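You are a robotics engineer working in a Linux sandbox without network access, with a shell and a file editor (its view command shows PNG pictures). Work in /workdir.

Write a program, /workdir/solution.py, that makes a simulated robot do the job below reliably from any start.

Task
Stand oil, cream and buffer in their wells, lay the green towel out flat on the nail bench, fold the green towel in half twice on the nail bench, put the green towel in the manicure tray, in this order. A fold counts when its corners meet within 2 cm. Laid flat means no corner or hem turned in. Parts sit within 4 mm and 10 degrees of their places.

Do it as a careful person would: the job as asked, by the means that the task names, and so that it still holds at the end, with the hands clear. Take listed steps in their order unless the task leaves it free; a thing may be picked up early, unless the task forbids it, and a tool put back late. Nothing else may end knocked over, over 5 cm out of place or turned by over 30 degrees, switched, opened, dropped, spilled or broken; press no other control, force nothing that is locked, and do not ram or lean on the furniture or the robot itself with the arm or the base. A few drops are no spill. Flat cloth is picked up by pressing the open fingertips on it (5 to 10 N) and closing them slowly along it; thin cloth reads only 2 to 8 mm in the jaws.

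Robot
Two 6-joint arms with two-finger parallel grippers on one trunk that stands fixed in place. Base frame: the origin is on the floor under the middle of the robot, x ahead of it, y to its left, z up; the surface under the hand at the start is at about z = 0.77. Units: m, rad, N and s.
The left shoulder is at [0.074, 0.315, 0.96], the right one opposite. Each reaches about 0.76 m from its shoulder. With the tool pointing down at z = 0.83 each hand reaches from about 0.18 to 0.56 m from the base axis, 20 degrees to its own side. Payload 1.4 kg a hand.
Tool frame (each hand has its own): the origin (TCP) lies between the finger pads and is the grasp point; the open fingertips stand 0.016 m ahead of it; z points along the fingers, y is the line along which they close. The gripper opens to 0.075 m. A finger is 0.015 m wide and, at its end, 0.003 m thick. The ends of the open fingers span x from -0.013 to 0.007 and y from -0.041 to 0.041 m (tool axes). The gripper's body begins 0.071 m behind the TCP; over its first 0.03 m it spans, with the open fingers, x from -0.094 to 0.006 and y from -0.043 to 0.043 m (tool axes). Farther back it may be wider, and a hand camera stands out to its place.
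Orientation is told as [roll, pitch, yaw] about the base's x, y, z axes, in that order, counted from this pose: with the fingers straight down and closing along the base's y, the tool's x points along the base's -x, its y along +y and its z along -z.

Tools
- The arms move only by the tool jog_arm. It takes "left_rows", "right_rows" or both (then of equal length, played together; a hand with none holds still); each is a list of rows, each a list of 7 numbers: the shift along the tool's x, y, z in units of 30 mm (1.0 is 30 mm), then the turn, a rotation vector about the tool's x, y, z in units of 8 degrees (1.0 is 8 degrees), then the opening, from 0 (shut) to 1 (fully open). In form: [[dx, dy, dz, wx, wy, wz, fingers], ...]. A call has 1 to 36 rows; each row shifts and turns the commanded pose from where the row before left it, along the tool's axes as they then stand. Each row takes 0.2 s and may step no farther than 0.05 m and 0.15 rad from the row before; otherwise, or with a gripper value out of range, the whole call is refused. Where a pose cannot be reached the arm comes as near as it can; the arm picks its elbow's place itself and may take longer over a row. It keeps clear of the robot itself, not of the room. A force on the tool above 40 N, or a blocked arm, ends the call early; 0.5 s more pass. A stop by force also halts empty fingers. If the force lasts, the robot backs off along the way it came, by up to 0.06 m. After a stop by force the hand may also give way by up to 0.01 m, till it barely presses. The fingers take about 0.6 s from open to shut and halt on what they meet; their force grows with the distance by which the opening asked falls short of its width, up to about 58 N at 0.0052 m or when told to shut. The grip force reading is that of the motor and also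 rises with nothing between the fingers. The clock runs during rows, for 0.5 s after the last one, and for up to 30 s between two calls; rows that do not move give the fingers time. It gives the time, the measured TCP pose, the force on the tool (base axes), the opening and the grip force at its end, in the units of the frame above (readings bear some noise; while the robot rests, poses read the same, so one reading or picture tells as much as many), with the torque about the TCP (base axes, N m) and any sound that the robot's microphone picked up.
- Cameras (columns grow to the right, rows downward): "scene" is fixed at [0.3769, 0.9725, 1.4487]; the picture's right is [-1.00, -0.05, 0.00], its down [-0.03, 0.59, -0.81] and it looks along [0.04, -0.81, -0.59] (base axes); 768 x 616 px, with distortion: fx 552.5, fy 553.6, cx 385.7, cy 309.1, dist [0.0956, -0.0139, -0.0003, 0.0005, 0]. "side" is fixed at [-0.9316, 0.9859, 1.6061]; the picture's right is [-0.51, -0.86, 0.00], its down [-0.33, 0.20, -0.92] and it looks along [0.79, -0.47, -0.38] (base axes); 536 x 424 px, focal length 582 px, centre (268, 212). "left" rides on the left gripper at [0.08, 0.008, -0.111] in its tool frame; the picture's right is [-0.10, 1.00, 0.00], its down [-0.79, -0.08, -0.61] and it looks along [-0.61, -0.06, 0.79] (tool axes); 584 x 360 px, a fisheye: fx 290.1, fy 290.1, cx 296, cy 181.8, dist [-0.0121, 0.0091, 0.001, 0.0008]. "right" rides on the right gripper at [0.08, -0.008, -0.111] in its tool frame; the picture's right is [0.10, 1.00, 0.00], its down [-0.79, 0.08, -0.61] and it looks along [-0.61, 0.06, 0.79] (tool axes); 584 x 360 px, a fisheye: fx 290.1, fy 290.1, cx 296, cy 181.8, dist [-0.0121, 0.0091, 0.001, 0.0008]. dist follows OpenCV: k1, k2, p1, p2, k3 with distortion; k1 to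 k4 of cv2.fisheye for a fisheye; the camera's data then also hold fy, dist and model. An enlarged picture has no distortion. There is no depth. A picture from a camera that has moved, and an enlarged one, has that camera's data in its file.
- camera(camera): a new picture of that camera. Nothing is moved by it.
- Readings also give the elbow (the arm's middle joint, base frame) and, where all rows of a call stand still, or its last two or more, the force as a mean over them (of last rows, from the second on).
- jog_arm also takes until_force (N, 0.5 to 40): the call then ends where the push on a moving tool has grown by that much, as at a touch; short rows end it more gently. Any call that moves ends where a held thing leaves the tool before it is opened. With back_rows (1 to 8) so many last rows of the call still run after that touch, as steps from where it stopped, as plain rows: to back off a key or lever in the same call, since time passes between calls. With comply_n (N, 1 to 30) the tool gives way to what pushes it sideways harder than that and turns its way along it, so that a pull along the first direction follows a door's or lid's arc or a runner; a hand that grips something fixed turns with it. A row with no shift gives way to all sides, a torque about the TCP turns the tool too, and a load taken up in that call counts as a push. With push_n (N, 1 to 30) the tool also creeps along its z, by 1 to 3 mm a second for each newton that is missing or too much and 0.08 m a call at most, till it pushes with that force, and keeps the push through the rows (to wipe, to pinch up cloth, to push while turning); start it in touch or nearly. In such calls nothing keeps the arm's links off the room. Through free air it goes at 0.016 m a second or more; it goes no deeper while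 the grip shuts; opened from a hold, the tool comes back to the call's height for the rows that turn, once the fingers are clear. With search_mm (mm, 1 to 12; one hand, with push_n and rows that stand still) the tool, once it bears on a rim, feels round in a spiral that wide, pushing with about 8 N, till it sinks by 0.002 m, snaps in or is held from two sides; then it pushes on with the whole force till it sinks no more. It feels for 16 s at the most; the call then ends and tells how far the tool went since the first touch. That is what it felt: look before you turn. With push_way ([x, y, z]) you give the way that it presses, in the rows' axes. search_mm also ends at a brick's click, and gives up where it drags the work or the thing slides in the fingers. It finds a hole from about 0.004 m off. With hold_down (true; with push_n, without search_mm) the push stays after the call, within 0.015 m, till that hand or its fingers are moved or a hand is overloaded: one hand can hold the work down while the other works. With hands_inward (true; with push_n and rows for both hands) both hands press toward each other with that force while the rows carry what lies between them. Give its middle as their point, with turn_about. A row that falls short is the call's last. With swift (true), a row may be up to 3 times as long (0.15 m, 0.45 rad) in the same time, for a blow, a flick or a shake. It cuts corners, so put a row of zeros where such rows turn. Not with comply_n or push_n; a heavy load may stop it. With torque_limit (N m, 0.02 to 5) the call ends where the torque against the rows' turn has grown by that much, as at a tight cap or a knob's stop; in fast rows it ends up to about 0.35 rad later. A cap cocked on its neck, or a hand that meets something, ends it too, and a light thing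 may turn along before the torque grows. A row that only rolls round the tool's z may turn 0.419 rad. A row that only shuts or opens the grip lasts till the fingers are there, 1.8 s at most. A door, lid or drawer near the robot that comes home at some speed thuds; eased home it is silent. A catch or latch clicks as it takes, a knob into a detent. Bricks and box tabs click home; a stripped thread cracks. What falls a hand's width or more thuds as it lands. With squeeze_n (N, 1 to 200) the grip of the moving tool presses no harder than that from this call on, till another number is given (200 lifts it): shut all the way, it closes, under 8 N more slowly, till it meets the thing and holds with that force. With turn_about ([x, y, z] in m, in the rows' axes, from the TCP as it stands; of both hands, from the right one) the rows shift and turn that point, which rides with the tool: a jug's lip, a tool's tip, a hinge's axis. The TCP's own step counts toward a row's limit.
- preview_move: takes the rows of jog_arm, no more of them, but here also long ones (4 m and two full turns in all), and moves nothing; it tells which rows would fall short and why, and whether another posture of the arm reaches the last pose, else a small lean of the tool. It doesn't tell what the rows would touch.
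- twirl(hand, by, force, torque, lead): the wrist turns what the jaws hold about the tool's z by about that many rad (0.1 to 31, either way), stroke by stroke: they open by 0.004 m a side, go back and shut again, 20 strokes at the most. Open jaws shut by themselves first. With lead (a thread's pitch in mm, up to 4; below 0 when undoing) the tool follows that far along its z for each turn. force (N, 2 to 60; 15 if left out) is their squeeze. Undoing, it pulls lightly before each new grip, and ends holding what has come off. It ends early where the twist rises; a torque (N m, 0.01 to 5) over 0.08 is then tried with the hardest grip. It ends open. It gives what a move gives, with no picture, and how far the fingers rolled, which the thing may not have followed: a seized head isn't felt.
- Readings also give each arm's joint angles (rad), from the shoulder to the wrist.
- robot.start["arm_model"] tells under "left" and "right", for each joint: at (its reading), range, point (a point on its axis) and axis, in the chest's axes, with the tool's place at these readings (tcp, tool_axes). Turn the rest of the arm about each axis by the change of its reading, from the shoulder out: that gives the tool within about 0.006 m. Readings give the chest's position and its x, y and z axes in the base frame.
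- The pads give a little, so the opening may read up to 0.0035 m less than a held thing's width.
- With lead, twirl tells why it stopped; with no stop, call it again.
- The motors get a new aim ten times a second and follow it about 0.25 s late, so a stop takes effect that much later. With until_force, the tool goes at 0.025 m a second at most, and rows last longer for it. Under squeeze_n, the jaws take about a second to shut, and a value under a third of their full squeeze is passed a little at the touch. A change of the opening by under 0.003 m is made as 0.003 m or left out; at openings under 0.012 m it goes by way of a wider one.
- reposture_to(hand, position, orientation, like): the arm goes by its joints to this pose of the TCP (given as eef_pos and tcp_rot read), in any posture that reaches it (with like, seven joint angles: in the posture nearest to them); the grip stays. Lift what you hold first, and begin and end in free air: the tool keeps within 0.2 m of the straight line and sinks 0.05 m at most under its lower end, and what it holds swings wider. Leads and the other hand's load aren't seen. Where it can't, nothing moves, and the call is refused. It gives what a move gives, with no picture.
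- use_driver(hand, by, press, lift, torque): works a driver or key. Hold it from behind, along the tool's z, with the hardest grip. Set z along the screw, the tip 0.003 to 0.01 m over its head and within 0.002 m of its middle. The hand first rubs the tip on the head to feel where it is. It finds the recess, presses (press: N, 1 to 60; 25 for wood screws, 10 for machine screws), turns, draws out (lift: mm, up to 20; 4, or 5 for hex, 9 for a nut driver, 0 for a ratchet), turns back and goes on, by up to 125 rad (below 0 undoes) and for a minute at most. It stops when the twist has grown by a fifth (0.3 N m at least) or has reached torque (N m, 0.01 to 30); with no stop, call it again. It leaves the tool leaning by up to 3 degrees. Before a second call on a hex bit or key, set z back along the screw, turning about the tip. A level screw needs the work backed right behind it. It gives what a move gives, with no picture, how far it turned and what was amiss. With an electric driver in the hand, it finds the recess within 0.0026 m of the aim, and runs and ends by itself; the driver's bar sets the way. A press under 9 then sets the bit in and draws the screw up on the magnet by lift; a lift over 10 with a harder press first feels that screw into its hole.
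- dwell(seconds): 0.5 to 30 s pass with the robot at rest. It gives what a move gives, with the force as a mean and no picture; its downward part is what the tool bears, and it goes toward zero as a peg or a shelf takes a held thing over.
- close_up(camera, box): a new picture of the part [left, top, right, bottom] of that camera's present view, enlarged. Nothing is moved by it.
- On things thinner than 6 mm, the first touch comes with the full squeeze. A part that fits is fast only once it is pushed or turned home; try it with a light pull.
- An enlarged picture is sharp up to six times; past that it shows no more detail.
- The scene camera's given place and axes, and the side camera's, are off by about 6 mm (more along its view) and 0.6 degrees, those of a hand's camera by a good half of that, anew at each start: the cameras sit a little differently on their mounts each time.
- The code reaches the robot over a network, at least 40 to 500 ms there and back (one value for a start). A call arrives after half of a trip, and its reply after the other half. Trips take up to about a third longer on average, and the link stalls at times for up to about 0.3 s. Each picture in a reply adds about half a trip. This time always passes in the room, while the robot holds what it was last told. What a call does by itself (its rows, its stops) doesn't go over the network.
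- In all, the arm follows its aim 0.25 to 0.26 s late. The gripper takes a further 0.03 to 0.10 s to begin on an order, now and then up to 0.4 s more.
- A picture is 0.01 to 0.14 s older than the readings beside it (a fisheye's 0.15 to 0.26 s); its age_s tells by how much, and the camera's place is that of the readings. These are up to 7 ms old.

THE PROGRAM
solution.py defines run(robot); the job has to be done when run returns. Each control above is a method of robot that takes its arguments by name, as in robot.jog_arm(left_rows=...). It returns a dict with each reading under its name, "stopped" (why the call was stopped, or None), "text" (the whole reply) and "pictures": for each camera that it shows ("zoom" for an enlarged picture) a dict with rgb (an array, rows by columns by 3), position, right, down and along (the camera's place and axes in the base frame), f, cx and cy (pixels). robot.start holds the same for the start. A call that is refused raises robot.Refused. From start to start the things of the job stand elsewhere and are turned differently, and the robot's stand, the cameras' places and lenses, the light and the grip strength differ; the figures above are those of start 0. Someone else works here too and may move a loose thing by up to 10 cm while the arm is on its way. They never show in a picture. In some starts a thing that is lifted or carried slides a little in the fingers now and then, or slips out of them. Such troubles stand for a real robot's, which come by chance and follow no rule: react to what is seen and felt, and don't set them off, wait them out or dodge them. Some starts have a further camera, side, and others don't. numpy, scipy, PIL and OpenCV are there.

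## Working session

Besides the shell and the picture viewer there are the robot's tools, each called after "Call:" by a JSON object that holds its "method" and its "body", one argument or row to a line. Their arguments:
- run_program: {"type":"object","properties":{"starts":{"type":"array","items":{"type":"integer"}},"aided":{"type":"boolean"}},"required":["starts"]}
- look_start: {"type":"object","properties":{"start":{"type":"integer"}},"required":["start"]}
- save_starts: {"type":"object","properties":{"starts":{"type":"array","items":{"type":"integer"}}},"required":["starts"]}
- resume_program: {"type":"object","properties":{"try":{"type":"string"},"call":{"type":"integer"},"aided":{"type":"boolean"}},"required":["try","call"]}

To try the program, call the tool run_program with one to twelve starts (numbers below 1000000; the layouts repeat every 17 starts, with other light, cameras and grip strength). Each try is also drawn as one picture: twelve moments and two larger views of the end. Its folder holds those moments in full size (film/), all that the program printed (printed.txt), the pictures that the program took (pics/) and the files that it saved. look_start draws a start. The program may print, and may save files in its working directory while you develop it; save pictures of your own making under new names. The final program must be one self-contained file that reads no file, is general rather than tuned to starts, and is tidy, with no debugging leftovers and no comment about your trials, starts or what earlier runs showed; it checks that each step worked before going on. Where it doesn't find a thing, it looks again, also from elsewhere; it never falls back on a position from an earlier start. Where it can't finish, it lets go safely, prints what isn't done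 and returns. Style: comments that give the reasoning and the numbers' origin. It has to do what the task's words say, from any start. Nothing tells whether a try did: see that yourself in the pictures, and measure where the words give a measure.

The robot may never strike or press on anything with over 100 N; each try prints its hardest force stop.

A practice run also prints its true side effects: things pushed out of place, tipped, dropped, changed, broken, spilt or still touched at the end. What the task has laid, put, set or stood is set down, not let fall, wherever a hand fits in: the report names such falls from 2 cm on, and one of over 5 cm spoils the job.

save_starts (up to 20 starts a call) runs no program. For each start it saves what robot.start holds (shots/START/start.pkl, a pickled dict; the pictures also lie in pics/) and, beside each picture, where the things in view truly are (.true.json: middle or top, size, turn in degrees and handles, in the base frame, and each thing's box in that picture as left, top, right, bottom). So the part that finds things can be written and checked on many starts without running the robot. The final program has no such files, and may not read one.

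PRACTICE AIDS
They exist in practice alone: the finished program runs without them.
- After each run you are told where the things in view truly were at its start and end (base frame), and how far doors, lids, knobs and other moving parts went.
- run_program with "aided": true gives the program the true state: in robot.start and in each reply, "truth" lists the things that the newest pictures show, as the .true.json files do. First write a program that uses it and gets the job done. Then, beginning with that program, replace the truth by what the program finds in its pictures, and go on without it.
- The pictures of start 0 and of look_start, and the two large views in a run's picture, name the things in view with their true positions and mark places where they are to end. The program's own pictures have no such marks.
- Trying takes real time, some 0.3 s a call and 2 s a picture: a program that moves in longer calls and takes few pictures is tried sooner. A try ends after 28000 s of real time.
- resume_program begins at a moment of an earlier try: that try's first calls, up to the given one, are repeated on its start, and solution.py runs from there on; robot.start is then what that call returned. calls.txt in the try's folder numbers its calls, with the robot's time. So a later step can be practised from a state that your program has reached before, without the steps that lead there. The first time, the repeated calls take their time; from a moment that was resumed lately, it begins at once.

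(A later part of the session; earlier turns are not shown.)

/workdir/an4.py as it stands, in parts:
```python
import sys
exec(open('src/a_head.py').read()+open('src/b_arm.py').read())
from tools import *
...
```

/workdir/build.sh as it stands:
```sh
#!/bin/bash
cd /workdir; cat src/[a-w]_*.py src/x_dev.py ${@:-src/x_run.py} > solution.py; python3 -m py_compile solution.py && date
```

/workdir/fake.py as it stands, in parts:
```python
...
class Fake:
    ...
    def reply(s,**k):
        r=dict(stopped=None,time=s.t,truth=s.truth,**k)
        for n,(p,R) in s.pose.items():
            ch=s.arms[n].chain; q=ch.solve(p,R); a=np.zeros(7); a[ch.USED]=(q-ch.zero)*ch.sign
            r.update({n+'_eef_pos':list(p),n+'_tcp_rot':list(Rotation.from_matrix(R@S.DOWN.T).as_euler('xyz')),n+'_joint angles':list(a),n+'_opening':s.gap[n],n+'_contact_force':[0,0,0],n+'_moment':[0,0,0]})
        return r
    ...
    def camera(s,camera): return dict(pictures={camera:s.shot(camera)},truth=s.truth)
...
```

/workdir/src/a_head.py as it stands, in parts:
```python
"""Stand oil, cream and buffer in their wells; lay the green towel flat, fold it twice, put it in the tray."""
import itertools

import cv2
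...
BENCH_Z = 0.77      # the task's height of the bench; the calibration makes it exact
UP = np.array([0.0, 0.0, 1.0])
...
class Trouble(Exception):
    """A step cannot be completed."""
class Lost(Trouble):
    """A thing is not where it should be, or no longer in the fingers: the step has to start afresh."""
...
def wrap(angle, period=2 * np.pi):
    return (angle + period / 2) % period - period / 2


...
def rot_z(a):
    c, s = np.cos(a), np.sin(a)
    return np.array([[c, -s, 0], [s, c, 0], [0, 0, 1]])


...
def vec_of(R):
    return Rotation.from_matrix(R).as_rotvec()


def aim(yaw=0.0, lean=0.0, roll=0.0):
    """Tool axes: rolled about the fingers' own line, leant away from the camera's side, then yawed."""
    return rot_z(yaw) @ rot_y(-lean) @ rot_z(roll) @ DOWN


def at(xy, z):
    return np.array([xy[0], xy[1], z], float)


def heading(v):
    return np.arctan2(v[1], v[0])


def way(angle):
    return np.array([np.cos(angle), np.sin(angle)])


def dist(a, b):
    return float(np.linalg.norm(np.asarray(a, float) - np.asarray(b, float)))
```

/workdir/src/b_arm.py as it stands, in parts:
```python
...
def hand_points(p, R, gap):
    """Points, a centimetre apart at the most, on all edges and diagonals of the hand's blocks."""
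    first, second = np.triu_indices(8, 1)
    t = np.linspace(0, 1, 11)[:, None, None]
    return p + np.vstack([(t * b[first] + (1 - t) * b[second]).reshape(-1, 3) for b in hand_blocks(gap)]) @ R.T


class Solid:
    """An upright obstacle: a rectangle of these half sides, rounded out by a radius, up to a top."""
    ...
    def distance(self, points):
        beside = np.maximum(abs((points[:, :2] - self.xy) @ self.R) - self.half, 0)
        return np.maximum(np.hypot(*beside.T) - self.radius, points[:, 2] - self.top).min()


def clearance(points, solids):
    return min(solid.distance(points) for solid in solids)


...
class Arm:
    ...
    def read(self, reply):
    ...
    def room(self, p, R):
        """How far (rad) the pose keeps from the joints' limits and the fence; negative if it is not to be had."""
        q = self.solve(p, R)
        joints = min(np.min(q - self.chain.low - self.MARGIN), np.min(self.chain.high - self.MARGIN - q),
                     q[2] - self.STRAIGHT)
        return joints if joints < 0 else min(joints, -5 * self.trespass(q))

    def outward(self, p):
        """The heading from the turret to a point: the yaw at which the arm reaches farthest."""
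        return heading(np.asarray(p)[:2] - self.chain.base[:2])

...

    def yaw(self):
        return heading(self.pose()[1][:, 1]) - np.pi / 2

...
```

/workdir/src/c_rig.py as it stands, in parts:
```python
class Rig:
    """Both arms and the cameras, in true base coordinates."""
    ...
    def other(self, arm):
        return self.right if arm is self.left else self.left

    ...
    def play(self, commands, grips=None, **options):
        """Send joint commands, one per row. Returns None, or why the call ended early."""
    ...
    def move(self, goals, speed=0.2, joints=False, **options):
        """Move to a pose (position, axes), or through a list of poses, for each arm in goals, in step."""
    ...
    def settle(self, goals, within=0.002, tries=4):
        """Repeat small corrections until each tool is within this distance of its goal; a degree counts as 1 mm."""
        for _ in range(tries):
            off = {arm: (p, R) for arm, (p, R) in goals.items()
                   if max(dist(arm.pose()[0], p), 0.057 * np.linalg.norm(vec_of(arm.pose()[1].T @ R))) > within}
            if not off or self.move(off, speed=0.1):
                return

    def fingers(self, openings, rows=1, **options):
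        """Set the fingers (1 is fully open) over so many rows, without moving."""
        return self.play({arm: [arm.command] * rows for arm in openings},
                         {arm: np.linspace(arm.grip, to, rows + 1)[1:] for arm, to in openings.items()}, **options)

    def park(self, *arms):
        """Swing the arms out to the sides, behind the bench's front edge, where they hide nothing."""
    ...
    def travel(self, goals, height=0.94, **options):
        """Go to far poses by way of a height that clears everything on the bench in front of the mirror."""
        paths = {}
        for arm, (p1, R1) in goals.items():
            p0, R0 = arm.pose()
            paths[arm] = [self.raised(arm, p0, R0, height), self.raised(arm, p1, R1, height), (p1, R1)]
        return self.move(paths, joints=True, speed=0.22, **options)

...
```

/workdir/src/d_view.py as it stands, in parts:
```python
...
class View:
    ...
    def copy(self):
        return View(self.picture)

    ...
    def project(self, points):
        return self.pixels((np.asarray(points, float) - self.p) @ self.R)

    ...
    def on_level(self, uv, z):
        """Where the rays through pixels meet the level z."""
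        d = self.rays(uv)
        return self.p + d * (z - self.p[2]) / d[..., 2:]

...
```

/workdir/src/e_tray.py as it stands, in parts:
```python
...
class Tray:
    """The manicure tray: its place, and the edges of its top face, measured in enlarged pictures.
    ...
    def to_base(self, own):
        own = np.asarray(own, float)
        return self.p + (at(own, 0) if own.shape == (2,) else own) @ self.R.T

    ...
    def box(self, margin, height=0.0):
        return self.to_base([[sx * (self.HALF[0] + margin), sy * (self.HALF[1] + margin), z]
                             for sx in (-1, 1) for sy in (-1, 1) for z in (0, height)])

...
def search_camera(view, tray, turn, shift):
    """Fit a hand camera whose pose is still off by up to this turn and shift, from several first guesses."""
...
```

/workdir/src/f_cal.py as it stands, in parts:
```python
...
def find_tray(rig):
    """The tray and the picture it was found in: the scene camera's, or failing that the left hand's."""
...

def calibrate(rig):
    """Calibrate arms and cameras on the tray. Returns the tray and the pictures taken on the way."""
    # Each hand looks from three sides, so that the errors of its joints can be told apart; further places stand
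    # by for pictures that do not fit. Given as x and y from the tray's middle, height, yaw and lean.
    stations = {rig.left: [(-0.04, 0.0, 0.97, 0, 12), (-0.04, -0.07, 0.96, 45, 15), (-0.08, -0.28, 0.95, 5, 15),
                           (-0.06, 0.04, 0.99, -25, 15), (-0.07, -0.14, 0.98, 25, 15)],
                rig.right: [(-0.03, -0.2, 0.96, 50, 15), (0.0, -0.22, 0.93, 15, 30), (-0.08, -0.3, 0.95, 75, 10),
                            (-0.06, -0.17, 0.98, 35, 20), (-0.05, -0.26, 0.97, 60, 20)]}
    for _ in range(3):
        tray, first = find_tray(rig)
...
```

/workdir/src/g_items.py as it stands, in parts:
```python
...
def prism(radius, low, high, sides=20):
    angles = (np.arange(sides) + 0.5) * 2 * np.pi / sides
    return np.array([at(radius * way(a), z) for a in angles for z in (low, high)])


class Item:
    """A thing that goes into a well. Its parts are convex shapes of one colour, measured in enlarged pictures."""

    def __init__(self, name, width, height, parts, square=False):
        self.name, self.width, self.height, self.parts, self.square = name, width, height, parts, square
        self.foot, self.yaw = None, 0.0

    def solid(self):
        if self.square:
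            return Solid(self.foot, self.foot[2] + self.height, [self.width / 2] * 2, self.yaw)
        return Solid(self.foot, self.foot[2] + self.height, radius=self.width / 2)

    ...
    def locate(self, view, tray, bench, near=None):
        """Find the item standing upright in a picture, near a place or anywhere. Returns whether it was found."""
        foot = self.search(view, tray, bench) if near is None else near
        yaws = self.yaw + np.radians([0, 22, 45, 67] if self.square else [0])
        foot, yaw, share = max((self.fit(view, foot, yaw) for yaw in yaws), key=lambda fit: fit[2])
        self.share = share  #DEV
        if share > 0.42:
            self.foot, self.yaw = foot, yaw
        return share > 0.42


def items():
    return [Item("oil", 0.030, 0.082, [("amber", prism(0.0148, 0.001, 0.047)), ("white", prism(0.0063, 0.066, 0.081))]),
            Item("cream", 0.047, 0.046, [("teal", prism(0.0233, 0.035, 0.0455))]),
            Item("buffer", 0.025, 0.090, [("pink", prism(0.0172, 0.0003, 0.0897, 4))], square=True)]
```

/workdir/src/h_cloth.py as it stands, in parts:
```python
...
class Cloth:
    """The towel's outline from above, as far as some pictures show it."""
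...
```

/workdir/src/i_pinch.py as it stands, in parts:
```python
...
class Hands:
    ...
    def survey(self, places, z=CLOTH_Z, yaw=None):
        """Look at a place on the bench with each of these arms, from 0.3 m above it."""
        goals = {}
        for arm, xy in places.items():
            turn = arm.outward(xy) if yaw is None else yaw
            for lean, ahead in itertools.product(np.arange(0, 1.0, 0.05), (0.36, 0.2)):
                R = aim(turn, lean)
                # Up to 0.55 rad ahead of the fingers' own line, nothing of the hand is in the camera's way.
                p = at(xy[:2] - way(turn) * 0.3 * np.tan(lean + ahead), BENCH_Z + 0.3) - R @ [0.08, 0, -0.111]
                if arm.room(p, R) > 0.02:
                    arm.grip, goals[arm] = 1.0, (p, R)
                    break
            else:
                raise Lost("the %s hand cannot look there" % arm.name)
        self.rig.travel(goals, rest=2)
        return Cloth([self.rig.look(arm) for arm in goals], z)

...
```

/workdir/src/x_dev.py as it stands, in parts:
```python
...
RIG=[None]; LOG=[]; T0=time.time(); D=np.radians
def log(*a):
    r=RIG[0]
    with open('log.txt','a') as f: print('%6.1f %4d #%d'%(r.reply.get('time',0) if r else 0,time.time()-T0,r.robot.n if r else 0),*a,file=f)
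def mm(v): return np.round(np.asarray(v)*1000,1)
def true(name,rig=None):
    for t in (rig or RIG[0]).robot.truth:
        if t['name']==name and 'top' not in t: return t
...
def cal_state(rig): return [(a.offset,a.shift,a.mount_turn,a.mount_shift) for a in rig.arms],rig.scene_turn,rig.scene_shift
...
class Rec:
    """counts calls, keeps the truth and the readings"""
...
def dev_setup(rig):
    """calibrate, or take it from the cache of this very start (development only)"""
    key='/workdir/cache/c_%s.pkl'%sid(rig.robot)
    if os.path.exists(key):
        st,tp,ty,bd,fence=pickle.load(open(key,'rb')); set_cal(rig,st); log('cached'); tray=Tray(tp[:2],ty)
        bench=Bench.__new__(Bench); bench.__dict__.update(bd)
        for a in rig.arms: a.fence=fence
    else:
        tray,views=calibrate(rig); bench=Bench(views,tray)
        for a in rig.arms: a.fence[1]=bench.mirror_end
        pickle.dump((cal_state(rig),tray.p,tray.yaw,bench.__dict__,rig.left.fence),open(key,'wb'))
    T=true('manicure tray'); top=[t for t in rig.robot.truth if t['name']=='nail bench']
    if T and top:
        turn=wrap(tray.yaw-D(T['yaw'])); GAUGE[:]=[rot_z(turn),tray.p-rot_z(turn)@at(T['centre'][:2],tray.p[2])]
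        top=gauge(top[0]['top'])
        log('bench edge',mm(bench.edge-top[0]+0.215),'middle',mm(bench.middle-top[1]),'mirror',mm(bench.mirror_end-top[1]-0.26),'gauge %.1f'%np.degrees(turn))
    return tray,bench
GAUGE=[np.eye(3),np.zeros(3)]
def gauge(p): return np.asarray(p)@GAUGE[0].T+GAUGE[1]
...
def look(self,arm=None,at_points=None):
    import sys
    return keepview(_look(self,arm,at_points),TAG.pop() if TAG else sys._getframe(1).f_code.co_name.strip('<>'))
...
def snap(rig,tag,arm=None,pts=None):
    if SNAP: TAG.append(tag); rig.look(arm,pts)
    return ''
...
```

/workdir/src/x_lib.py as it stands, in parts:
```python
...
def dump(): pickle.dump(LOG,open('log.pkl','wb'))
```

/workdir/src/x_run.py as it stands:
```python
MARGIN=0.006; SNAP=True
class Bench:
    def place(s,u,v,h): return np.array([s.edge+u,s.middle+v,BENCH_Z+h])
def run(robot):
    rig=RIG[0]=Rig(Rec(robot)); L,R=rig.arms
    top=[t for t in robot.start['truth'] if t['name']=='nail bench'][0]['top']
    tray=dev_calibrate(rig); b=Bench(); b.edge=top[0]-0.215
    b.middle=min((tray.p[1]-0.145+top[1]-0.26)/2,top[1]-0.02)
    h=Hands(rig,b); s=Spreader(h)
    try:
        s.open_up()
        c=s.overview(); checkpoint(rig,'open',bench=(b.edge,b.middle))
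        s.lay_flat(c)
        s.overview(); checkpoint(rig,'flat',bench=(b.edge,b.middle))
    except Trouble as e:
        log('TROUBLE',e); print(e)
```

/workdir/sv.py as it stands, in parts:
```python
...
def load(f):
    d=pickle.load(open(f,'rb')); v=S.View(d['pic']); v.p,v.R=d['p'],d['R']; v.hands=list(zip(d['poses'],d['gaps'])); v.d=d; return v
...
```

```bash
cd /workdir && python3 - <<'E'
import re
p='src/g_items.py'; s=open(p).read()
s=s.replace('''    def __init__(self, name, width, height, parts, square=False):
        self.name, self.width, self.height, self.parts, self.square = name, width, height, parts, square
''','''    def __init__(self, name, width, height, hold, parts, square=False):
        self.name, self.width, self.height, self.parts, self.square = name, width, height, parts, square
        self.hold = hold    # height of the TCP over the foot: the fingertips stay 5 mm or more above the well's rim
''')
s=s.replace('''        if share > 0.42:
            self.foot, self.yaw = foot, yaw
        return share > 0.42
''','''        if share > 0.3:
            self.foot, self.yaw = foot, yaw
        return share > 0.3
''')
s=s[:s.index('def items():')]+'''def items():
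    return [Item("oil", 0.030, 0.082, 0.038, [("amber", prism(0.0148, 0.001, 0.047)), ("white", prism(0.0063, 0.066, 0.08))]),
            Item("cream", 0.047, 0.046, 0.037, [("teal", prism(0.0225, 0.035, 0.0455))]),
            Item("buffer", 0.025, 0.090, 0.05, [("pink", prism(0.0172, 0.0003, 0.0897, 4))], square=True)]


class Stander:
    """Stands the items in their wells, with the left hand."""

    DEPTH = Tray.TOP - Tray.FLOOR
    SPARE = 0.024   # how much wider than an item the fingers are opened

    def __init__(self, rig, tray, bench):
        self.rig, self.arm, self.tray, self.bench, self.items = rig, rig.left, tray, bench, items()

    def well(self, item):
        return at(self.tray.to_base(Tray.WELLS[item.name]), Tray.FLOOR)

    def seated(self, item):
        return item.foot is not None and dist(item.foot, self.well(item)) < 0.005

    def survey(self):
        """Find the tray and the items: with the scene camera, and what that misses with the hand's."""
        self.tray, view = track_tray(self.rig, self.tray)
        missing = [item for item in self.items if not item.locate(view, self.tray, self.bench)]
        log('survey', [(i.name, round(i.share, 2), off_item(i)) for i in self.items])
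        for dy, yaw in ((0.0, 0.0), (-0.1, 0.7), (0.1, -0.5)):
            if missing:
                self.rig.travel({self.arm: self.arm.view_of(self.tray.p[:2] + [-0.03, dy], yaw)}, rest=2)
                view = self.rig.look(self.arm)
                missing = [item for item in missing if not item.locate(view, self.tray, self.bench)]
                log('survey by hand', [(i.name, round(i.share, 2), off_item(i)) for i in self.items])
        for item in missing:
            item.foot = None

    @staticmethod
    def pose(item, foot, yaw, lean, back=0.0):
        """The tool's pose on an item, or drawn back from it along a line from which the camera sees all of it."""
        return foot + item.hold * UP - back * aim(yaw, lean / 2)[:, 2], aim(yaw, lean)

    def plan(self, item):
        """The lean, the yaws for taking and setting, and the lift, that keep the hand clearest of the other items."""
        arm, well = self.arm, self.well(item)
        others = [other.solid() for other in self.items if other is not item and other.foot is not None]
        options = []
        for lean in np.radians(np.arange(0, 46, 5)):
            ends = []
            for foot, faces in ((item.foot, item.yaw), (well, self.tray.yaw)):
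                yaws = wrap(faces + np.arange(4) * np.pi / 2) if item.square else np.radians(np.arange(-90, 91, 10))
                found = []
                for yaw in yaws:
                    poses = [self.pose(item, foot, yaw, lean, back) for back in (0, 0.03, 0.09)]
                    if min(arm.room(*pose) for pose in poses) > 0.02:
                        clear = min(clearance(hand_points(*pose, item.width + self.SPARE), others) for pose in poses)
                        # More than 22 mm of room gains nothing; then the straighter wrist wins.
                        found.append((min(clear, 0.022) - 0.004 * abs(wrap(yaw - arm.outward(foot))), yaw))
                ends.append(max(found, default=(-1.0, 0.0)))
            options.append((min(ends)[0] + 0.2 * max(ends)[0] - 0.006 * lean, lean, ends[0][1], ends[1][1]))
        score, lean, take, put = max(options)
        if score < 0:
            raise Lost("the hand has no room round the %s" % item.name)
        # Carried low, a thing that slips has not far to fall.
        for lift in self.DEPTH + np.array([0.008, 0.02, 0.035, 0.05, 0.07, 0.09]):
            stops = [(item.foot + t * (well - item.foot) + lift * UP, take + t * (put - take)) for t in np.linspace(0, 1, 12)]
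            points = [np.vstack([hand_points(*self.pose(item, foot, yaw, lean), item.width), foot + prism(0.6 * item.width, 0, 0)])
                      for foot, yaw in stops[1:-1]]
            if clearance(np.vstack(points), others) > 0.01:
                break
        log('plan', item.name, 'score', mm(score), np.round(np.degrees([lean, take, put])), 'lift', mm(lift))
        return lean, take, put, lift

    def stand(self, item):
        """One attempt at bringing an item from where it stands into its well."""
        rig, arm = self.rig, self.arm
        lean, take, put, lift = self.plan(item)
        pose = lambda foot, yaw, back=0.0: {arm: self.pose(item, foot, yaw, lean, back)}
        arm.grip = min((item.width + self.SPARE) / 0.075, 1.0)
        rig.travel(pose(item.foot, take, 0.09), rest=2)
        # Someone may have moved it while the arm was on its way.
        foot, faces = item.foot, item.yaw
        there = item.locate(rig.look(arm), self.tray, self.bench, foot)
        log(' again', round(item.share, 2), mm(item.foot - foot), off_item(item))
        if not there or dist(item.foot, foot) > 0.006:
            raise Lost("the %s is not where it was" % item.name)
        item.foot, item.yaw = foot, faces
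        rig.move(pose(foot, take, 0.02), speed=0.12)
        rig.settle(pose(foot, take), 0.0015)
        before = arm.pose()
        rig.fingers({arm: 0.0}, squeeze_n=40)
        # The fingers centre the item between them; across them it stays where it stood.
        p, R = arm.pose()
        held = R.T @ (foot - p), R.T @ rot_z(take)
        held[0][1] = -held[0][2] * 0 + (R.T @ (-item.hold * UP))[1]
        log(' shut', mm(arm.gap), 'at', mm(before[0] - pose(foot, take)[arm][0]), mm(p - before[0]), 'turn', np.round(np.degrees(vec_of(R @ aim(take, lean).T)), 1), snap_item(rig, item, held))
        if abs(arm.gap - item.width) > 0.006:
            self.let_go(item, take, lean)
            raise Lost("the %s is not in the fingers" % item.name)

        def holding(foot, yaw):
            R = rot_z(yaw) @ held[1].T
            return foot - R @ held[0], R

        well = self.well(item)
        stopped = rig.move({arm: [holding(foot + lift * UP, take), holding(well + lift * UP, put)]}, speed=0.1)
        if stopped or abs(arm.gap - item.width) > 0.006:
            self.let_go(item, arm.yaw(), lean)
            raise Lost("the %s slipped from the fingers" % item.name)
        where = lambda: arm.pose()[0] + arm.pose()[1] @ held[0] - well
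        rig.settle({arm: holding(well + (self.DEPTH + 0.004) * UP, put)}, 0.001)
        log(' over', mm(where()), 'turn', np.round(np.degrees(vec_of(arm.pose()[1] @ holding(well, put)[1].T)), 1), snap_item(rig, item, held))
        rig.move({arm: holding(well + (self.DEPTH - 0.007) * UP, put)}, speed=0.02, free=False)
        log(' down', mm(where()), arm.force)
        if where()[2] > self.DEPTH - 0.004:
            way_down = (arm.pose()[1].T @ -UP).tolist()
            rig.play({arm: [arm.command] * 5}, push_n=8, search_mm=6, push_way=way_down)
            arm.command = arm.q + arm.SAG
            log(' search', mm(where()), arm.force, rig.reply['text'][:300].replace('\\n', ' '), snap_item(rig, item, held))
        else:
            p, R = arm.pose()
            rig.move({arm: (p - (where()[2] + 0.002) * UP, R)}, speed=0.03, free=False)
            log(' bottom', mm(where()), arm.force)
        self.let_go(item, put, lean)

    def let_go(self, item, yaw, lean):
        rig, arm = self.rig, self.arm
        rig.fingers({arm: min((item.width + self.SPARE) / 0.075, 1.0)}, rows=3, squeeze_n=200)
        p, R = arm.pose()
        rig.move({arm: (p - 0.09 * aim(yaw, lean / 2)[:, 2], R)}, speed=0.1)

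    def run(self):
        for item in self.items:
            for attempt in range(6):
                self.survey()
                if self.seated(item):
                    break
                try:
                    if item.foot is not None:
                        self.stand(item)
                except Lost as lost:
                    log('lost:', lost)
            else:
                raise Trouble("the %s does not stand in its well" % item.name)
'''
s=s.replace("held[0][1] = -held[0][2] * 0 + (R.T @ (-item.hold * UP))[1]","held[0][1] = -item.hold * R[2, 1]")
open(p,'w').write(s)

p='src/b_arm.py'; s=open(p).read()
s=s.replace('''    return min(solid.distance(points) for solid in solids)''','''    return min((solid.distance(points) for solid in solids), default=1.0)''')
s=s.replace('''    def yaw(self):
''','''    def view_of(self, xy, yaw):
        """A pose from which the hand's camera sees a place on the bench from 0.3 m above it."""
        for lean, ahead in itertools.product(np.arange(0, 1.0, 0.05), (0.36, 0.2)):
            R = aim(yaw, lean)
            # Up to 0.55 rad ahead of the fingers' own line, nothing of the hand is in the camera's way.
            p = at(xy[:2] - way(yaw) * 0.3 * np.tan(lean + ahead), BENCH_Z + 0.3) - R @ [0.08, 0, -0.111]
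            if self.room(p, R) > 0.02:
                return p, R
        raise Lost("the %s hand cannot look there" % self.name)

    def yaw(self):
''')
open(p,'w').write(s)

p='src/i_pinch.py'; s=open(p).read()
a=s.index("        goals = {}\n        for arm, xy in places.items():"); b=s.index("        self.rig.travel(goals, rest=2)\n        return Cloth([self.rig.look(arm) for arm in goals], z)")
s=s[:a]+'''        goals = {}
        for arm, xy in places.items():
            arm.grip, goals[arm] = 1.0, arm.view_of(xy, arm.outward(xy) if yaw is None else yaw)
'''+s[b:]
open(p,'w').write(s)

p='src/f_cal.py'; s=open(p).read()
s=s.replace('''def calibrate(rig):
''','''def track_tray(rig, tray):
    """The tray as it stands now, and an enlarged picture of it and its surroundings from the scene camera."""
    for _ in range(3):
        rig.park()
        view = rig.look(None, tray.box(0.07, 0.1))
        given = copy.copy(view)
        count, _ = search_camera(view, tray, 0.012, 0.01)
        ends = given.on_level(view.project(tray.to_base([[-0.1, 0, 0], [0.1, 0, 0]])), Tray.TOP)
        now = Tray(ends.mean(0), heading(ends[1] - ends[0]))
        log(' tray', count, mm(now.p - tray.p), round(np.degrees(wrap(now.yaw - tray.yaw)), 2))
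        if count >= 50 and np.abs(now.box(0) - tray.box(0)).max() < 0.002:
            return tray, view
        tray = now if count >= 50 else find_tray(rig)[0]
    raise Trouble("the manicure tray cannot be made out")


def calibrate(rig):
''')
open(p,'w').write(s)
p='src/a_head.py'; s=open(p).read()
s=s.replace("import itertools\n","import copy\nimport itertools\n"); open(p,'w').write(s)

p='src/x_dev.py'; s=open(p).read()
s+='''
NAMES={'oil':'cuticle oil','cream':'hand cream','buffer':'nail buffer'}
def true_foot(item):
    t=true(NAMES[item.name]); return gauge(t['centre'])-[0,0,item.height/2] if t else None
def off_item(item):
    t=true(NAMES[item.name])
    if not t or item.foot is None: return None
    return list(mm(item.foot-true_foot(item)))+([round(np.degrees(wrap(item.yaw-heading(GAUGE[0][:,0])-D(t['yaw']),np.pi/2)),1)] if item.square else [])
def snap_item(rig,item,held):
    if not true(NAMES[item.name]): return ''
    snap(rig,'held',rig.left); p,R=rig.left.pose(); t=true(NAMES[item.name])
    return 'true-model %s %s'%(mm(true_foot(item)-p-R@held[0]),{k:v for k,v in t.items() if k not in('name','centre','size','box')})
SWEEP=1
'''
open(p,'w').write(s)
open('src/x_run.py','w').write('''
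def run(robot):
    rig=RIG[0]=Rig(Rec(robot))
    tray,bench=dev_setup(rig)
    st=Stander(rig,tray,bench)
    try: st.run()
    except Trouble as t: log('TROUBLE',t); print(t)
    log('done')
''')
E
./build.sh; python3 - <<'E'
import json
t=json.load(open('/workdir/shots/0/pics/000_scene.true.json'))
for x in t['things']:
    if any(k in x['name'] for k in('oil','cream','buffer','tray','mirror')): print(x)
E
```

```text
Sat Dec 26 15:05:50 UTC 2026
{'name': 'manicure tray', 'centre': [0.47, 0.443, 0.781], 'size': [0.272, 0.276, 0.022], 'yaw': 4.0, 'tilt': 0, 'foot_top_z': [0.77, 0.792], 'box': [227, 384, 445, 553]}
{'name': 'cuticle oil', 'centre': [0.549, 0.388, 0.817], 'size': [0.03, 0.03, 0.082], 'yaw': 14.0, 'tilt': 0, 'foot_top_z': [0.776, 0.858], 'box': [284, 388, 307, 434]}
{'name': 'hand cream', 'centre': [0.403, 0.394, 0.799], 'size': [0.047, 0.047, 0.046], 'yaw': -11.0, 'tilt': 0, 'foot_top_z': [0.776, 0.822], 'box': [374, 402, 405, 445]}
{'name': 'nail buffer', 'centre': [0.48, 0.368, 0.821], 'size': [0.025, 0.025, 0.09], 'yaw': 16.0, 'tilt': 0, 'foot_top_z': [0.776, 0.866], 'box': [330, 372, 351, 426]}
{'name': 'manicure tray', 'top': [0.472, 0.413, 0.776], 'size': [0.26, 0.204], 'yaw': 4.0}
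```

Call:
{"method": "run_program", "body": {
  "starts": [0,1,2,3,10,15],
  "aided": true
}}

```text
start 0: the program crashed; ended at 41 s after 18 calls; force stops 0; side effects: none; picture: runs/011_start0/film.png
truly, at the start (base frame, m): manicure tray middle [0.47, 0.443, 0.781], turned 4.0 degrees; cuticle oil middle [0.549, 0.388, 0.817], turned 14.0 degrees; hand cream middle [0.403, 0.394, 0.799], turned -11.0 degrees; nail buffer middle [0.48, 0.368, 0.821], turned 16.0 degrees; green towel middle [0.426, -0.219, 0.792], its own corners [[0.457, -0.149, 0.773], [0.317, -0.203, 0.773], [0.344, -0.318, 0.773], [0.535, -0.262, 0.842]], 26% lying open; nail bench top [0.522, 0.065, 0.77], turned -90.0 degrees; manicure tray top [0.472, 0.413, 0.776], turned 4.0 degrees; dust extractor switch middle [0.531, -0.44, 0.799], turned to -18.0 degrees (shut -18.0, open 18.0); dust extractor drawer middle [0.611, -0.305, 0.789], slid to -0.0 (shut 0.0, open 0.16); dust filter middle [0.622, -0.305, 0.798], turned -90.0 degrees; worn gel swatch middle [0.642, -0.305, 0.847], turned -90.0 degrees; pink t-shirt middle [0.459, -0.559, 0.803], its own corners (two of the hem, then the upper outer ends) [[0.45, -0.479, 0.771], [0.461, -0.55, 0.771], [0.359, -0.607, 0.771], [0.531, -0.503, 0.771]], the middle of its top edge [0.435, -0.644, 0.775], 20% lying open; dust extractor middle [0.642, -0.335, 0.807], turned -90.0 degrees; nail drill switch middle [0.654, -0.615, 0.87], slid to -0.0 (shut 0.0, open 0.012); nail drill middle [0.67, -0.615, 0.878], turned -90.0 degrees; nail drill dock middle [0.662, -0.615, 0.802], turned -90.0 degrees
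truly, at the end (base frame, m): manicure tray middle [0.47, 0.443, 0.781], turned 4.0 degrees; cuticle oil middle [0.549, 0.388, 0.817], turned 14.0 degrees; hand cream middle [0.403, 0.394, 0.799], turned -11.0 degrees; nail buffer middle [0.48, 0.368, 0.821], turned 16.0 degrees; green towel middle [0.426, -0.219, 0.792], its own corners [[0.457, -0.149, 0.773], [0.317, -0.203, 0.773], [0.344, -0.318, 0.773], [0.535, -0.262, 0.842]], 26% lying open; nail bench top [0.522, 0.065, 0.77], turned -90.0 degrees; manicure tray top [0.472, 0.413, 0.776], turned 4.0 degrees; pink t-shirt middle [0.459, -0.559, 0.803], its own corners (two of the hem, then the upper outer ends) [[0.45, -0.479, 0.771], [0.461, -0.55, 0.771], [0.359, -0.607, 0.771], [0.531, -0.503, 0.771]], the middle of its top edge [0.435, -0.644, 0.775], 20% lying open; dust extractor switch middle [0.531, -0.44, 0.799], turned to -18.0 degrees (shut -18.0, open 18.0); blank swatch middle [0.402, -0.785, 0.777], turned -90.0 degrees
truly, parts that move: dust extractor switch turns from -18 (shut) to 18 (open) degrees: -18 at the start, -18 to -18 on the way, -18 at the end; dust extractor drawer slides from 0 (shut) to 160 (open) mm: -0 at the start, -0 to -0 on the way, -0 at the end; nail drill switch slides from 0 (shut) to 12 (open) mm: -0 at the start, -0 to -0 on the way, -0 at the end; make-up mirror switch turns from -18 (shut) to 18 (open) degrees: -18 at the start, -18 to -18 on the way, -18 at the end
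Traceback (most recent call last):
  File "solution.py", line 1475, in run
    tray,bench=dev_setup(rig)
               ~~~~~~~~~^^^^^
  File "solution.py", line 1428, in dev_setup
    pickle.dump((cal_state(rig),tray.p,tray.yaw,bench.__dict__,rig.left.fence),open(key,'wb'))
    ~~~~~~~~~~~^^^^^^^^^^^^^^^^^^^^^^^^^^^^^^^^^^^^^^^^^^^^^^^^^^^^^^^^^^^^^^^^^^^^^^^^^^^^^^^
_pickle.PicklingError: Can't pickle <class '<run_path>.Solid'>: import of module '<run_path>' failed

start 1: the program crashed; ended at 41 s after 18 calls; force stops 0; side effects: none; picture: runs/011_start1/film.png
truly, at the start (base frame, m): manicure tray middle [0.469, 0.364, 0.781], turned 91.0 degrees; cuticle oil middle [0.528, 0.44, 0.817], turned 101.0 degrees; hand cream middle [0.515, 0.295, 0.799], turned 76.0 degrees; nail buffer middle [0.544, 0.37, 0.821], turned 103.0 degrees; green towel middle [0.411, -0.439, 0.797], its own corners [[0.45, -0.378, 0.773], [0.304, -0.426, 0.773], [0.338, -0.396, 0.825], [0.535, -0.52, 0.805]], 22% lying open; nail bench top [0.522, -0.085, 0.77], turned -90.0 degrees; manicure tray top [0.499, 0.365, 0.776], turned 91.0 degrees; wax pot middle [0.432, 0.69, 0.804], turned -90.0 degrees; make-up mirror middle [0.682, 0.355, 0.995], turned -90.0 degrees
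truly, at the end (base frame, m): manicure tray middle [0.469, 0.364, 0.781], turned 91.0 degrees; cuticle oil middle [0.528, 0.44, 0.817], turned 101.0 degrees; hand cream middle [0.515, 0.295, 0.799], turned 76.0 degrees; nail buffer middle [0.544, 0.37, 0.821], turned 103.0 degrees; green towel middle [0.411, -0.439, 0.797], its own corners [[0.45, -0.378, 0.773], [0.304, -0.426, 0.773], [0.338, -0.396, 0.825], [0.535, -0.52, 0.805]], 22% lying open; nail bench top [0.522, -0.085, 0.77], turned -90.0 degrees; manicure tray top [0.499, 0.365, 0.776], turned 91.0 degrees; wax pot middle [0.432, 0.69, 0.804], turned -90.0 degrees; pink t-shirt middle [0.459, -0.709, 0.803], its own corners (two of the hem, then the upper outer ends) [[0.45, -0.629, 0.771], [0.46, -0.701, 0.771], [0.359, -0.757, 0.771], [0.531, -0.653, 0.771]], the middle of its top edge [0.434, -0.794, 0.775], 20% lying open; dust extractor switch middle [0.531, -0.59, 0.799], turned to -18.0 degrees (shut -18.0, open 18.0)
truly, parts that move: dust extractor switch turns from -18 (shut) to 18 (open) degrees: -18 at the start, -18 to -18 on the way, -18 at the end; make-up mirror switch turns from -18 (shut) to 18 (open) degrees: -18 at the start, -18 to -18 on the way, -18 at the end; wax heater dial turns from 0 (shut) to 180 (open) degrees: 0 at the start, 0 to 0 on the way, 0 at the end
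Traceback (most recent call last):
  File "solution.py", line 1475, in run
    tray,bench=dev_setup(rig)
               ~~~~~~~~~^^^^^
  File "solution.py", line 1428, in dev_setup
    pickle.dump((cal_state(rig),tray.p,tray.yaw,bench.__dict__,rig.left.fence),open(key,'wb'))
    ~~~~~~~~~~~^^^^^^^^^^^^^^^^^^^^^^^^^^^^^^^^^^^^^^^^^^^^^^^^^^^^^^^^^^^^^^^^^^^^^^^^^^^^^^^
_pickle.PicklingError: Can't pickle <class '<run_path>.Solid'>: import of module '<run_path>' failed

start 2: the program crashed; ended at 47 s after 18 calls; force stops 0; side effects: none; picture: runs/011_start2/film.png
truly, at the start (base frame, m): manicure tray middle [0.467, 0.395, 0.781], turned -90.0 degrees; cuticle oil middle [0.407, 0.32, 0.817], turned -80.0 degrees; hand cream middle [0.422, 0.465, 0.799], turned -105.0 degrees; nail buffer middle [0.392, 0.39, 0.821], turned -78.0 degrees; green towel middle [0.424, -0.235, 0.8], its own corners [[0.449, -0.172, 0.773], [0.315, -0.236, 0.773], [0.334, -0.213, 0.816], [0.54, -0.27, 0.845]], 21% lying open; nail bench top [0.522, 0.065, 0.77], turned -90.0 degrees; manicure tray top [0.437, 0.395, 0.776], turned -90.0 degrees
truly, at the end (base frame, m): manicure tray middle [0.467, 0.395, 0.781], turned -90.0 degrees; cuticle oil middle [0.407, 0.32, 0.817], turned -80.0 degrees; hand cream middle [0.422, 0.465, 0.799], turned -105.0 degrees; nail buffer middle [0.392, 0.39, 0.821], turned -78.0 degrees; green towel middle [0.424, -0.235, 0.8], its own corners [[0.449, -0.172, 0.773], [0.315, -0.236, 0.773], [0.334, -0.213, 0.816], [0.54, -0.27, 0.845]], 21% lying open; nail bench top [0.522, 0.065, 0.77], turned -90.0 degrees; manicure tray top [0.437, 0.395, 0.776], turned -90.0 degrees; pink t-shirt middle [0.458, -0.559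, 0.803], its own corners (two of the hem, then the upper outer ends) [[0.45, -0.479, 0.771], [0.46, -0.551, 0.771], [0.359, -0.607, 0.771], [0.531, -0.503, 0.771]], the middle of its top edge [0.434, -0.644, 0.775], 20% lying open; dust extractor switch middle [0.531, -0.44, 0.799], turned to -18.0 degrees (shut -18.0, open 18.0); blank swatch middle [0.402, -0.785, 0.777], turned -90.0 degrees
truly, parts that move: dust extractor switch turns from -18 (shut) to 18 (open) degrees: -18 at the start, -18 to -18 on the way, -18 at the end; make-up mirror switch turns from -18 (shut) to 18 (open) degrees: -18 at the start, -18 to -18 on the way, -18 at the end
Traceback (most recent call last):
  File "solution.py", line 1475, in run
    tray,bench=dev_setup(rig)
               ~~~~~~~~~^^^^^
  File "solution.py", line 1428, in dev_setup
    pickle.dump((cal_state(rig),tray.p,tray.yaw,bench.__dict__,rig.left.fence),open(key,'wb'))
    ~~~~~~~~~~~^^^^^^^^^^^^^^^^^^^^^^^^^^^^^^^^^^^^^^^^^^^^^^^^^^^^^^^^^^^^^^^^^^^^^^^^^^^^^^^
_pickle.PicklingError: Can't pickle <class '<run_path>.Solid'>: import of module '<run_path>' failed

start 3: the program crashed; ended at 43 s after 20 calls; force stops 0; side effects: none; picture: runs/011_start3/film.png
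truly, at the start (base frame, m): manicure tray middle [0.519, 0.248, 0.781], turned -91.0 degrees; cuticle oil middle [0.458, 0.173, 0.817], turned -81.0 degrees; hand cream middle [0.475, 0.318, 0.799], turned -106.0 degrees; nail buffer middle [0.444, 0.243, 0.821], turned -79.0 degrees; green towel middle [0.453, -0.438, 0.797], its own corners [[0.483, -0.374, 0.773], [0.343, -0.424, 0.772], [0.362, -0.398, 0.814], [0.585, -0.522, 0.789]], 23% lying open; nail bench top [0.572, -0.085, 0.77], turned -90.0 degrees; manicure tray top [0.489, 0.248, 0.776], turned -91.0 degrees; wax pot middle [0.482, 0.69, 0.804], turned -90.0 degrees
truly, at the end (base frame, m): manicure tray middle [0.519, 0.248, 0.781], turned -91.0 degrees; cuticle oil middle [0.458, 0.173, 0.817], turned -81.0 degrees; hand cream middle [0.475, 0.318, 0.799], turned -106.0 degrees; nail buffer middle [0.444, 0.243, 0.821], turned -79.0 degrees; green towel middle [0.453, -0.438, 0.797], its own corners [[0.483, -0.374, 0.773], [0.343, -0.424, 0.772], [0.362, -0.398, 0.814], [0.585, -0.522, 0.789]], 23% lying open; nail bench top [0.572, -0.085, 0.77], turned -90.0 degrees; manicure tray top [0.489, 0.248, 0.776], turned -91.0 degrees; wax pot middle [0.482, 0.69, 0.804], turned -90.0 degrees; pink t-shirt middle [0.508, -0.709, 0.803], its own corners (two of the hem, then the upper outer ends) [[0.5, -0.629, 0.771], [0.51, -0.701, 0.771], [0.409, -0.757, 0.771], [0.581, -0.653, 0.771]], the middle of its top edge [0.484, -0.794, 0.775], 20% lying open; dust extractor switch middle [0.581, -0.59, 0.799], turned to -18.0 degrees (shut -18.0, open 18.0)
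truly, parts that move: dust extractor switch turns from -18 (shut) to 18 (open) degrees: -18 at the start, -18 to -18 on the way, -18 at the end; make-up mirror switch turns from -18 (shut) to 18 (open) degrees: -18 at the start, -18 to -18 on the way, -18 at the end
Traceback (most recent call last):
  File "solution.py", line 1475, in run
    tray,bench=dev_setup(rig)
               ~~~~~~~~~^^^^^
  File "solution.py", line 1428, in dev_setup
    pickle.dump((cal_state(rig),tray.p,tray.yaw,bench.__dict__,rig.left.fence),open(key,'wb'))
    ~~~~~~~~~~~^^^^^^^^^^^^^^^^^^^^^^^^^^^^^^^^^^^^^^^^^^^^^^^^^^^^^^^^^^^^^^^^^^^^^^^^^^^^^^^
_pickle.PicklingError: Can't pickle <class '<run_path>.Solid'>: import of module '<run_path>' failed

start 10: the program crashed; ended at 44 s after 18 calls; force stops 0; side effects: none; picture: runs/011_start10/film.png
truly, at the start (base frame, m): manicure tray middle [0.561, 0.281, 0.781], turned -89.0 degrees; cuticle oil middle [0.503, 0.205, 0.817], turned -79.0 degrees; hand cream middle [0.515, 0.35, 0.799], turned -104.0 degrees; nail buffer middle [0.487, 0.274, 0.821], turned -77.0 degrees; green towel middle [0.508, -0.331, 0.798], its own corners [[0.554, -0.277, 0.773], [0.403, -0.32, 0.773], [0.422, -0.305, 0.813], [0.614, -0.394, 0.825]], 20% lying open; nail bench top [0.622, -0.035, 0.77], turned -90.0 degrees; manicure tray top [0.531, 0.28, 0.776], turned -89.0 degrees
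truly, at the end (base frame, m): manicure tray middle [0.561, 0.281, 0.781], turned -89.0 degrees; cuticle oil middle [0.503, 0.205, 0.817], turned -79.0 degrees; hand cream middle [0.515, 0.35, 0.799], turned -104.0 degrees; nail buffer middle [0.487, 0.274, 0.821], turned -77.0 degrees; green towel middle [0.508, -0.331, 0.798], its own corners [[0.554, -0.277, 0.773], [0.403, -0.32, 0.773], [0.422, -0.305, 0.813], [0.614, -0.394, 0.825]], 20% lying open; nail bench top [0.622, -0.035, 0.77], turned -90.0 degrees; manicure tray top [0.531, 0.28, 0.776], turned -89.0 degrees; pink t-shirt middle [0.558, -0.659, 0.803], its own corners (two of the hem, then the upper outer ends) [[0.55, -0.579, 0.771], [0.56, -0.651, 0.771], [0.459, -0.707, 0.771], [0.631, -0.603, 0.771]], the middle of its top edge [0.534, -0.744, 0.775], 20% lying open
truly, parts that move: make-up mirror switch turns from -18 (shut) to 18 (open) degrees: -18 at the start, -18 to -18 on the way, -18 at the end
Traceback (most recent call last):
  File "solution.py", line 1475, in run
    tray,bench=dev_setup(rig)
               ~~~~~~~~~^^^^^
  File "solution.py", line 1428, in dev_setup
    pickle.dump((cal_state(rig),tray.p,tray.yaw,bench.__dict__,rig.left.fence),open(key,'wb'))
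    ~~~~~~~~~~~^^^^^^^^^^^^^^^^^^^^^^^^^^^^^^^^^^^^^^^^^^^^^^^^^^^^^^^^^^^^^^^^^^^^^^^^^^^^^^^
_pickle.PicklingError: Can't pickle <class '<run_path>.Solid'>: import of module '<run_path>' failed

start 15: the program crashed; ended at 44 s after 18 calls; force stops 0; side effects: none; picture: runs/011_start15/film.png
truly, at the start (base frame, m): manicure tray middle [0.417, 0.245, 0.781], turned -90.0 degrees; cuticle oil middle [0.357, 0.17, 0.817], turned -80.0 degrees; hand cream middle [0.372, 0.315, 0.799], turned -105.0 degrees; nail buffer middle [0.342, 0.24, 0.821], turned -78.0 degrees; green towel middle [0.338, -0.339, 0.791], its own corners [[0.372, -0.274, 0.773], [0.219, -0.296, 0.754], [0.246, -0.302, 0.824], [0.485, -0.414, 0.792]], 27% lying open; nail bench top [0.472, -0.085, 0.77], turned -90.0 degrees; manicure tray top [0.387, 0.245, 0.776], turned -90.0 degrees; wax pot middle [0.382, 0.69, 0.804], turned -90.0 degrees; make-up mirror middle [0.632, 0.355, 0.995], turned -90.0 degrees; make-up mirror switch middle [0.593, 0.265, 0.811], turned to -18.0 degrees (shut -18.0, open 18.0); wax heater dial middle [0.501, 0.757, 0.81], turned to 0.0 degrees (shut 0.0, open 180.0)
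truly, at the end (base frame, m): manicure tray middle [0.417, 0.245, 0.781], turned -90.0 degrees; cuticle oil middle [0.357, 0.17, 0.817], turned -80.0 degrees; hand cream middle [0.372, 0.315, 0.799], turned -105.0 degrees; nail buffer middle [0.342, 0.24, 0.821], turned -78.0 degrees; green towel middle [0.338, -0.339, 0.791], its own corners [[0.372, -0.274, 0.773], [0.219, -0.296, 0.754], [0.246, -0.302, 0.824], [0.485, -0.414, 0.792]], 27% lying open; nail bench top [0.472, -0.085, 0.77], turned -90.0 degrees; manicure tray top [0.387, 0.245, 0.776], turned -90.0 degrees; pink t-shirt middle [0.408, -0.709, 0.803], its own corners (two of the hem, then the upper outer ends) [[0.4, -0.629, 0.771], [0.41, -0.701, 0.771], [0.309, -0.757, 0.771], [0.481, -0.653, 0.771]], the middle of its top edge [0.384, -0.794, 0.775], 20% lying open; wax pot middle [0.382, 0.69, 0.804], turned -90.0 degrees; dust extractor switch middle [0.481, -0.59, 0.799], turned to -18.0 degrees (shut -18.0, open 18.0); wax heater dial middle [0.501, 0.757, 0.81], turned to 0.0 degrees (shut 0.0, open 180.0); worn gel swatch middle [0.592, -0.455, 0.847], turned -90.0 degrees; dust extractor drawer middle [0.561, -0.455, 0.789], slid to -0.0 (shut 0.0, open 0.16); dust filter middle [0.572, -0.455, 0.798], turned -90.0 degrees
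truly, parts that move: make-up mirror switch turns from -18 (shut) to 18 (open) degrees: -18 at the start, -18 to -18 on the way, -18 at the end; wax heater dial turns from 0 (shut) to 180 (open) degrees: 0 at the start, 0 to 0 on the way, 0 at the end; dust extractor switch turns from -18 (shut) to 18 (open) degrees: -18 at the start, -18 to -18 on the way, -18 at the end; dust extractor drawer slides from 0 (shut) to 160 (open) mm: -0 at the start, -0 to -0 on the way, -0 at the end
Traceback (most recent call last):
  File "solution.py", line 1475, in run
    tray,bench=dev_setup(rig)
               ~~~~~~~~~^^^^^
  File "solution.py", line 1428, in dev_setup
    pickle.dump((cal_state(rig),tray.p,tray.yaw,bench.__dict__,rig.left.fence),open(key,'wb'))
    ~~~~~~~~~~~^^^^^^^^^^^^^^^^^^^^^^^^^^^^^^^^^^^^^^^^^^^^^^^^^^^^^^^^^^^^^^^^^^^^^^^^^^^^^^^
_pickle.PicklingError: Can't pickle <class '<run_path>.Solid'>: import of module '<run_path>' failed
```

```bash
cd /workdir && rm -f cache/c_*.pkl && python3 - <<'E'
p='src/x_dev.py'; s=open(p).read()
s=s.replace("bench=Bench.__new__(Bench); bench.__dict__.update(bd)","bench=Bench.__new__(Bench); bench.__dict__.update(bd); bench.extractor=Solid.__new__(Solid); bench.extractor.__dict__.update(bd['extractor'])")
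s=s.replace("pickle.dump((cal_state(rig),tray.p,tray.yaw,bench.__dict__,rig.left.fence),open(key,'wb'))","data=pickle.dumps((cal_state(rig),tray.p,tray.yaw,dict(bench.__dict__,extractor=bench.extractor.__dict__),rig.left.fence)); open(key,'wb').write(data)")
s+='''
def guarded(f):
    def run(robot):
        try: f(robot)
        except Trouble as t: log('TROUBLE',t); print('trouble',t)
        except Exception as e:
            import traceback; open('log.txt','a').write(traceback.format_exc()); print('CRASH',repr(e)[:150])
        log('end')
    return run
'''
open(p,'w').write(s)
open('src/x_run.py','w').write('''
@guarded
def run(robot):
    rig=RIG[0]=Rig(Rec(robot))
    tray,bench=dev_setup(rig)
    Stander(rig,tray,bench).run()
''')
E
./build.sh; for s in 0 1 2 3 10 15; do echo $s $(cut -c16- runs/011_start$s/log.txt | tr -s ' \n' ' '); done
```

```text
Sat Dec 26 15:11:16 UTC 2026
0 tray [468. 434. 792.] 4 support 0.72 cal None 332 worst 0.4 cal left 269 worst 0.5 cal left 298 worst 1.3 cal left 313 worst 1.8 cal right 320 worst 1.8 cal right 209 worst 2.4 cal right 321 worst 5.0 cal None 354 worst 5.0
1 tray [472. 376. 792.] 90 support 0.84 cal None 485 worst 0.2 cal left 297 worst 0.2 cal left 329 worst 1.2 cal left 352 worst 2.7 cal right 240 worst 2.7 cal right 135 worst 2.8 cal right 217 worst 2.8 cal None 486 worst 2.8
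2 tray [480. 374. 792.] 270 support 0.59 cal None 184 worst 1.4 cal left 331 worst 1.8 cal left 341 worst 1.8 cal left 318 worst 2.3 cal right 316 worst 2.3 cal right 227 worst 2.4 cal right 209 worst 2.4 cal None 253 worst 4.6
3 tray [512. 258. 792.] 270 support 0.70 cal None 193 worst 0.2 cal left 251 worst 0.2 cal left 237 worst 1.7 cal left 269 worst 2.3 cal right 326 worst 2.3 cal right 223 worst 2.3 cal right 164 worst 6.2 cal right 278 worst 2.6 cal None 189 worst 3.5
10 tray [564. 288. 792.] 272 support 0.75 cal None 221 worst 2.0 cal left 333 worst 2.0 cal left 364 worst 2.0 cal left 273 worst 2.0 cal right 286 worst 2.0 cal right 217 worst 2.0 cal right 244 worst 2.0 cal None 170 worst 3.9
15 tray [432. 238. 792.] 270 support 0.76 cal None 304 worst 0.2 cal left 302 worst 0.3 cal left 311 worst 0.7 cal left 325 worst 2.0 cal right 417 worst 1.9 cal right 304 worst 2.0 cal right 286 worst 3.3 cal None 488 worst 3.3
```

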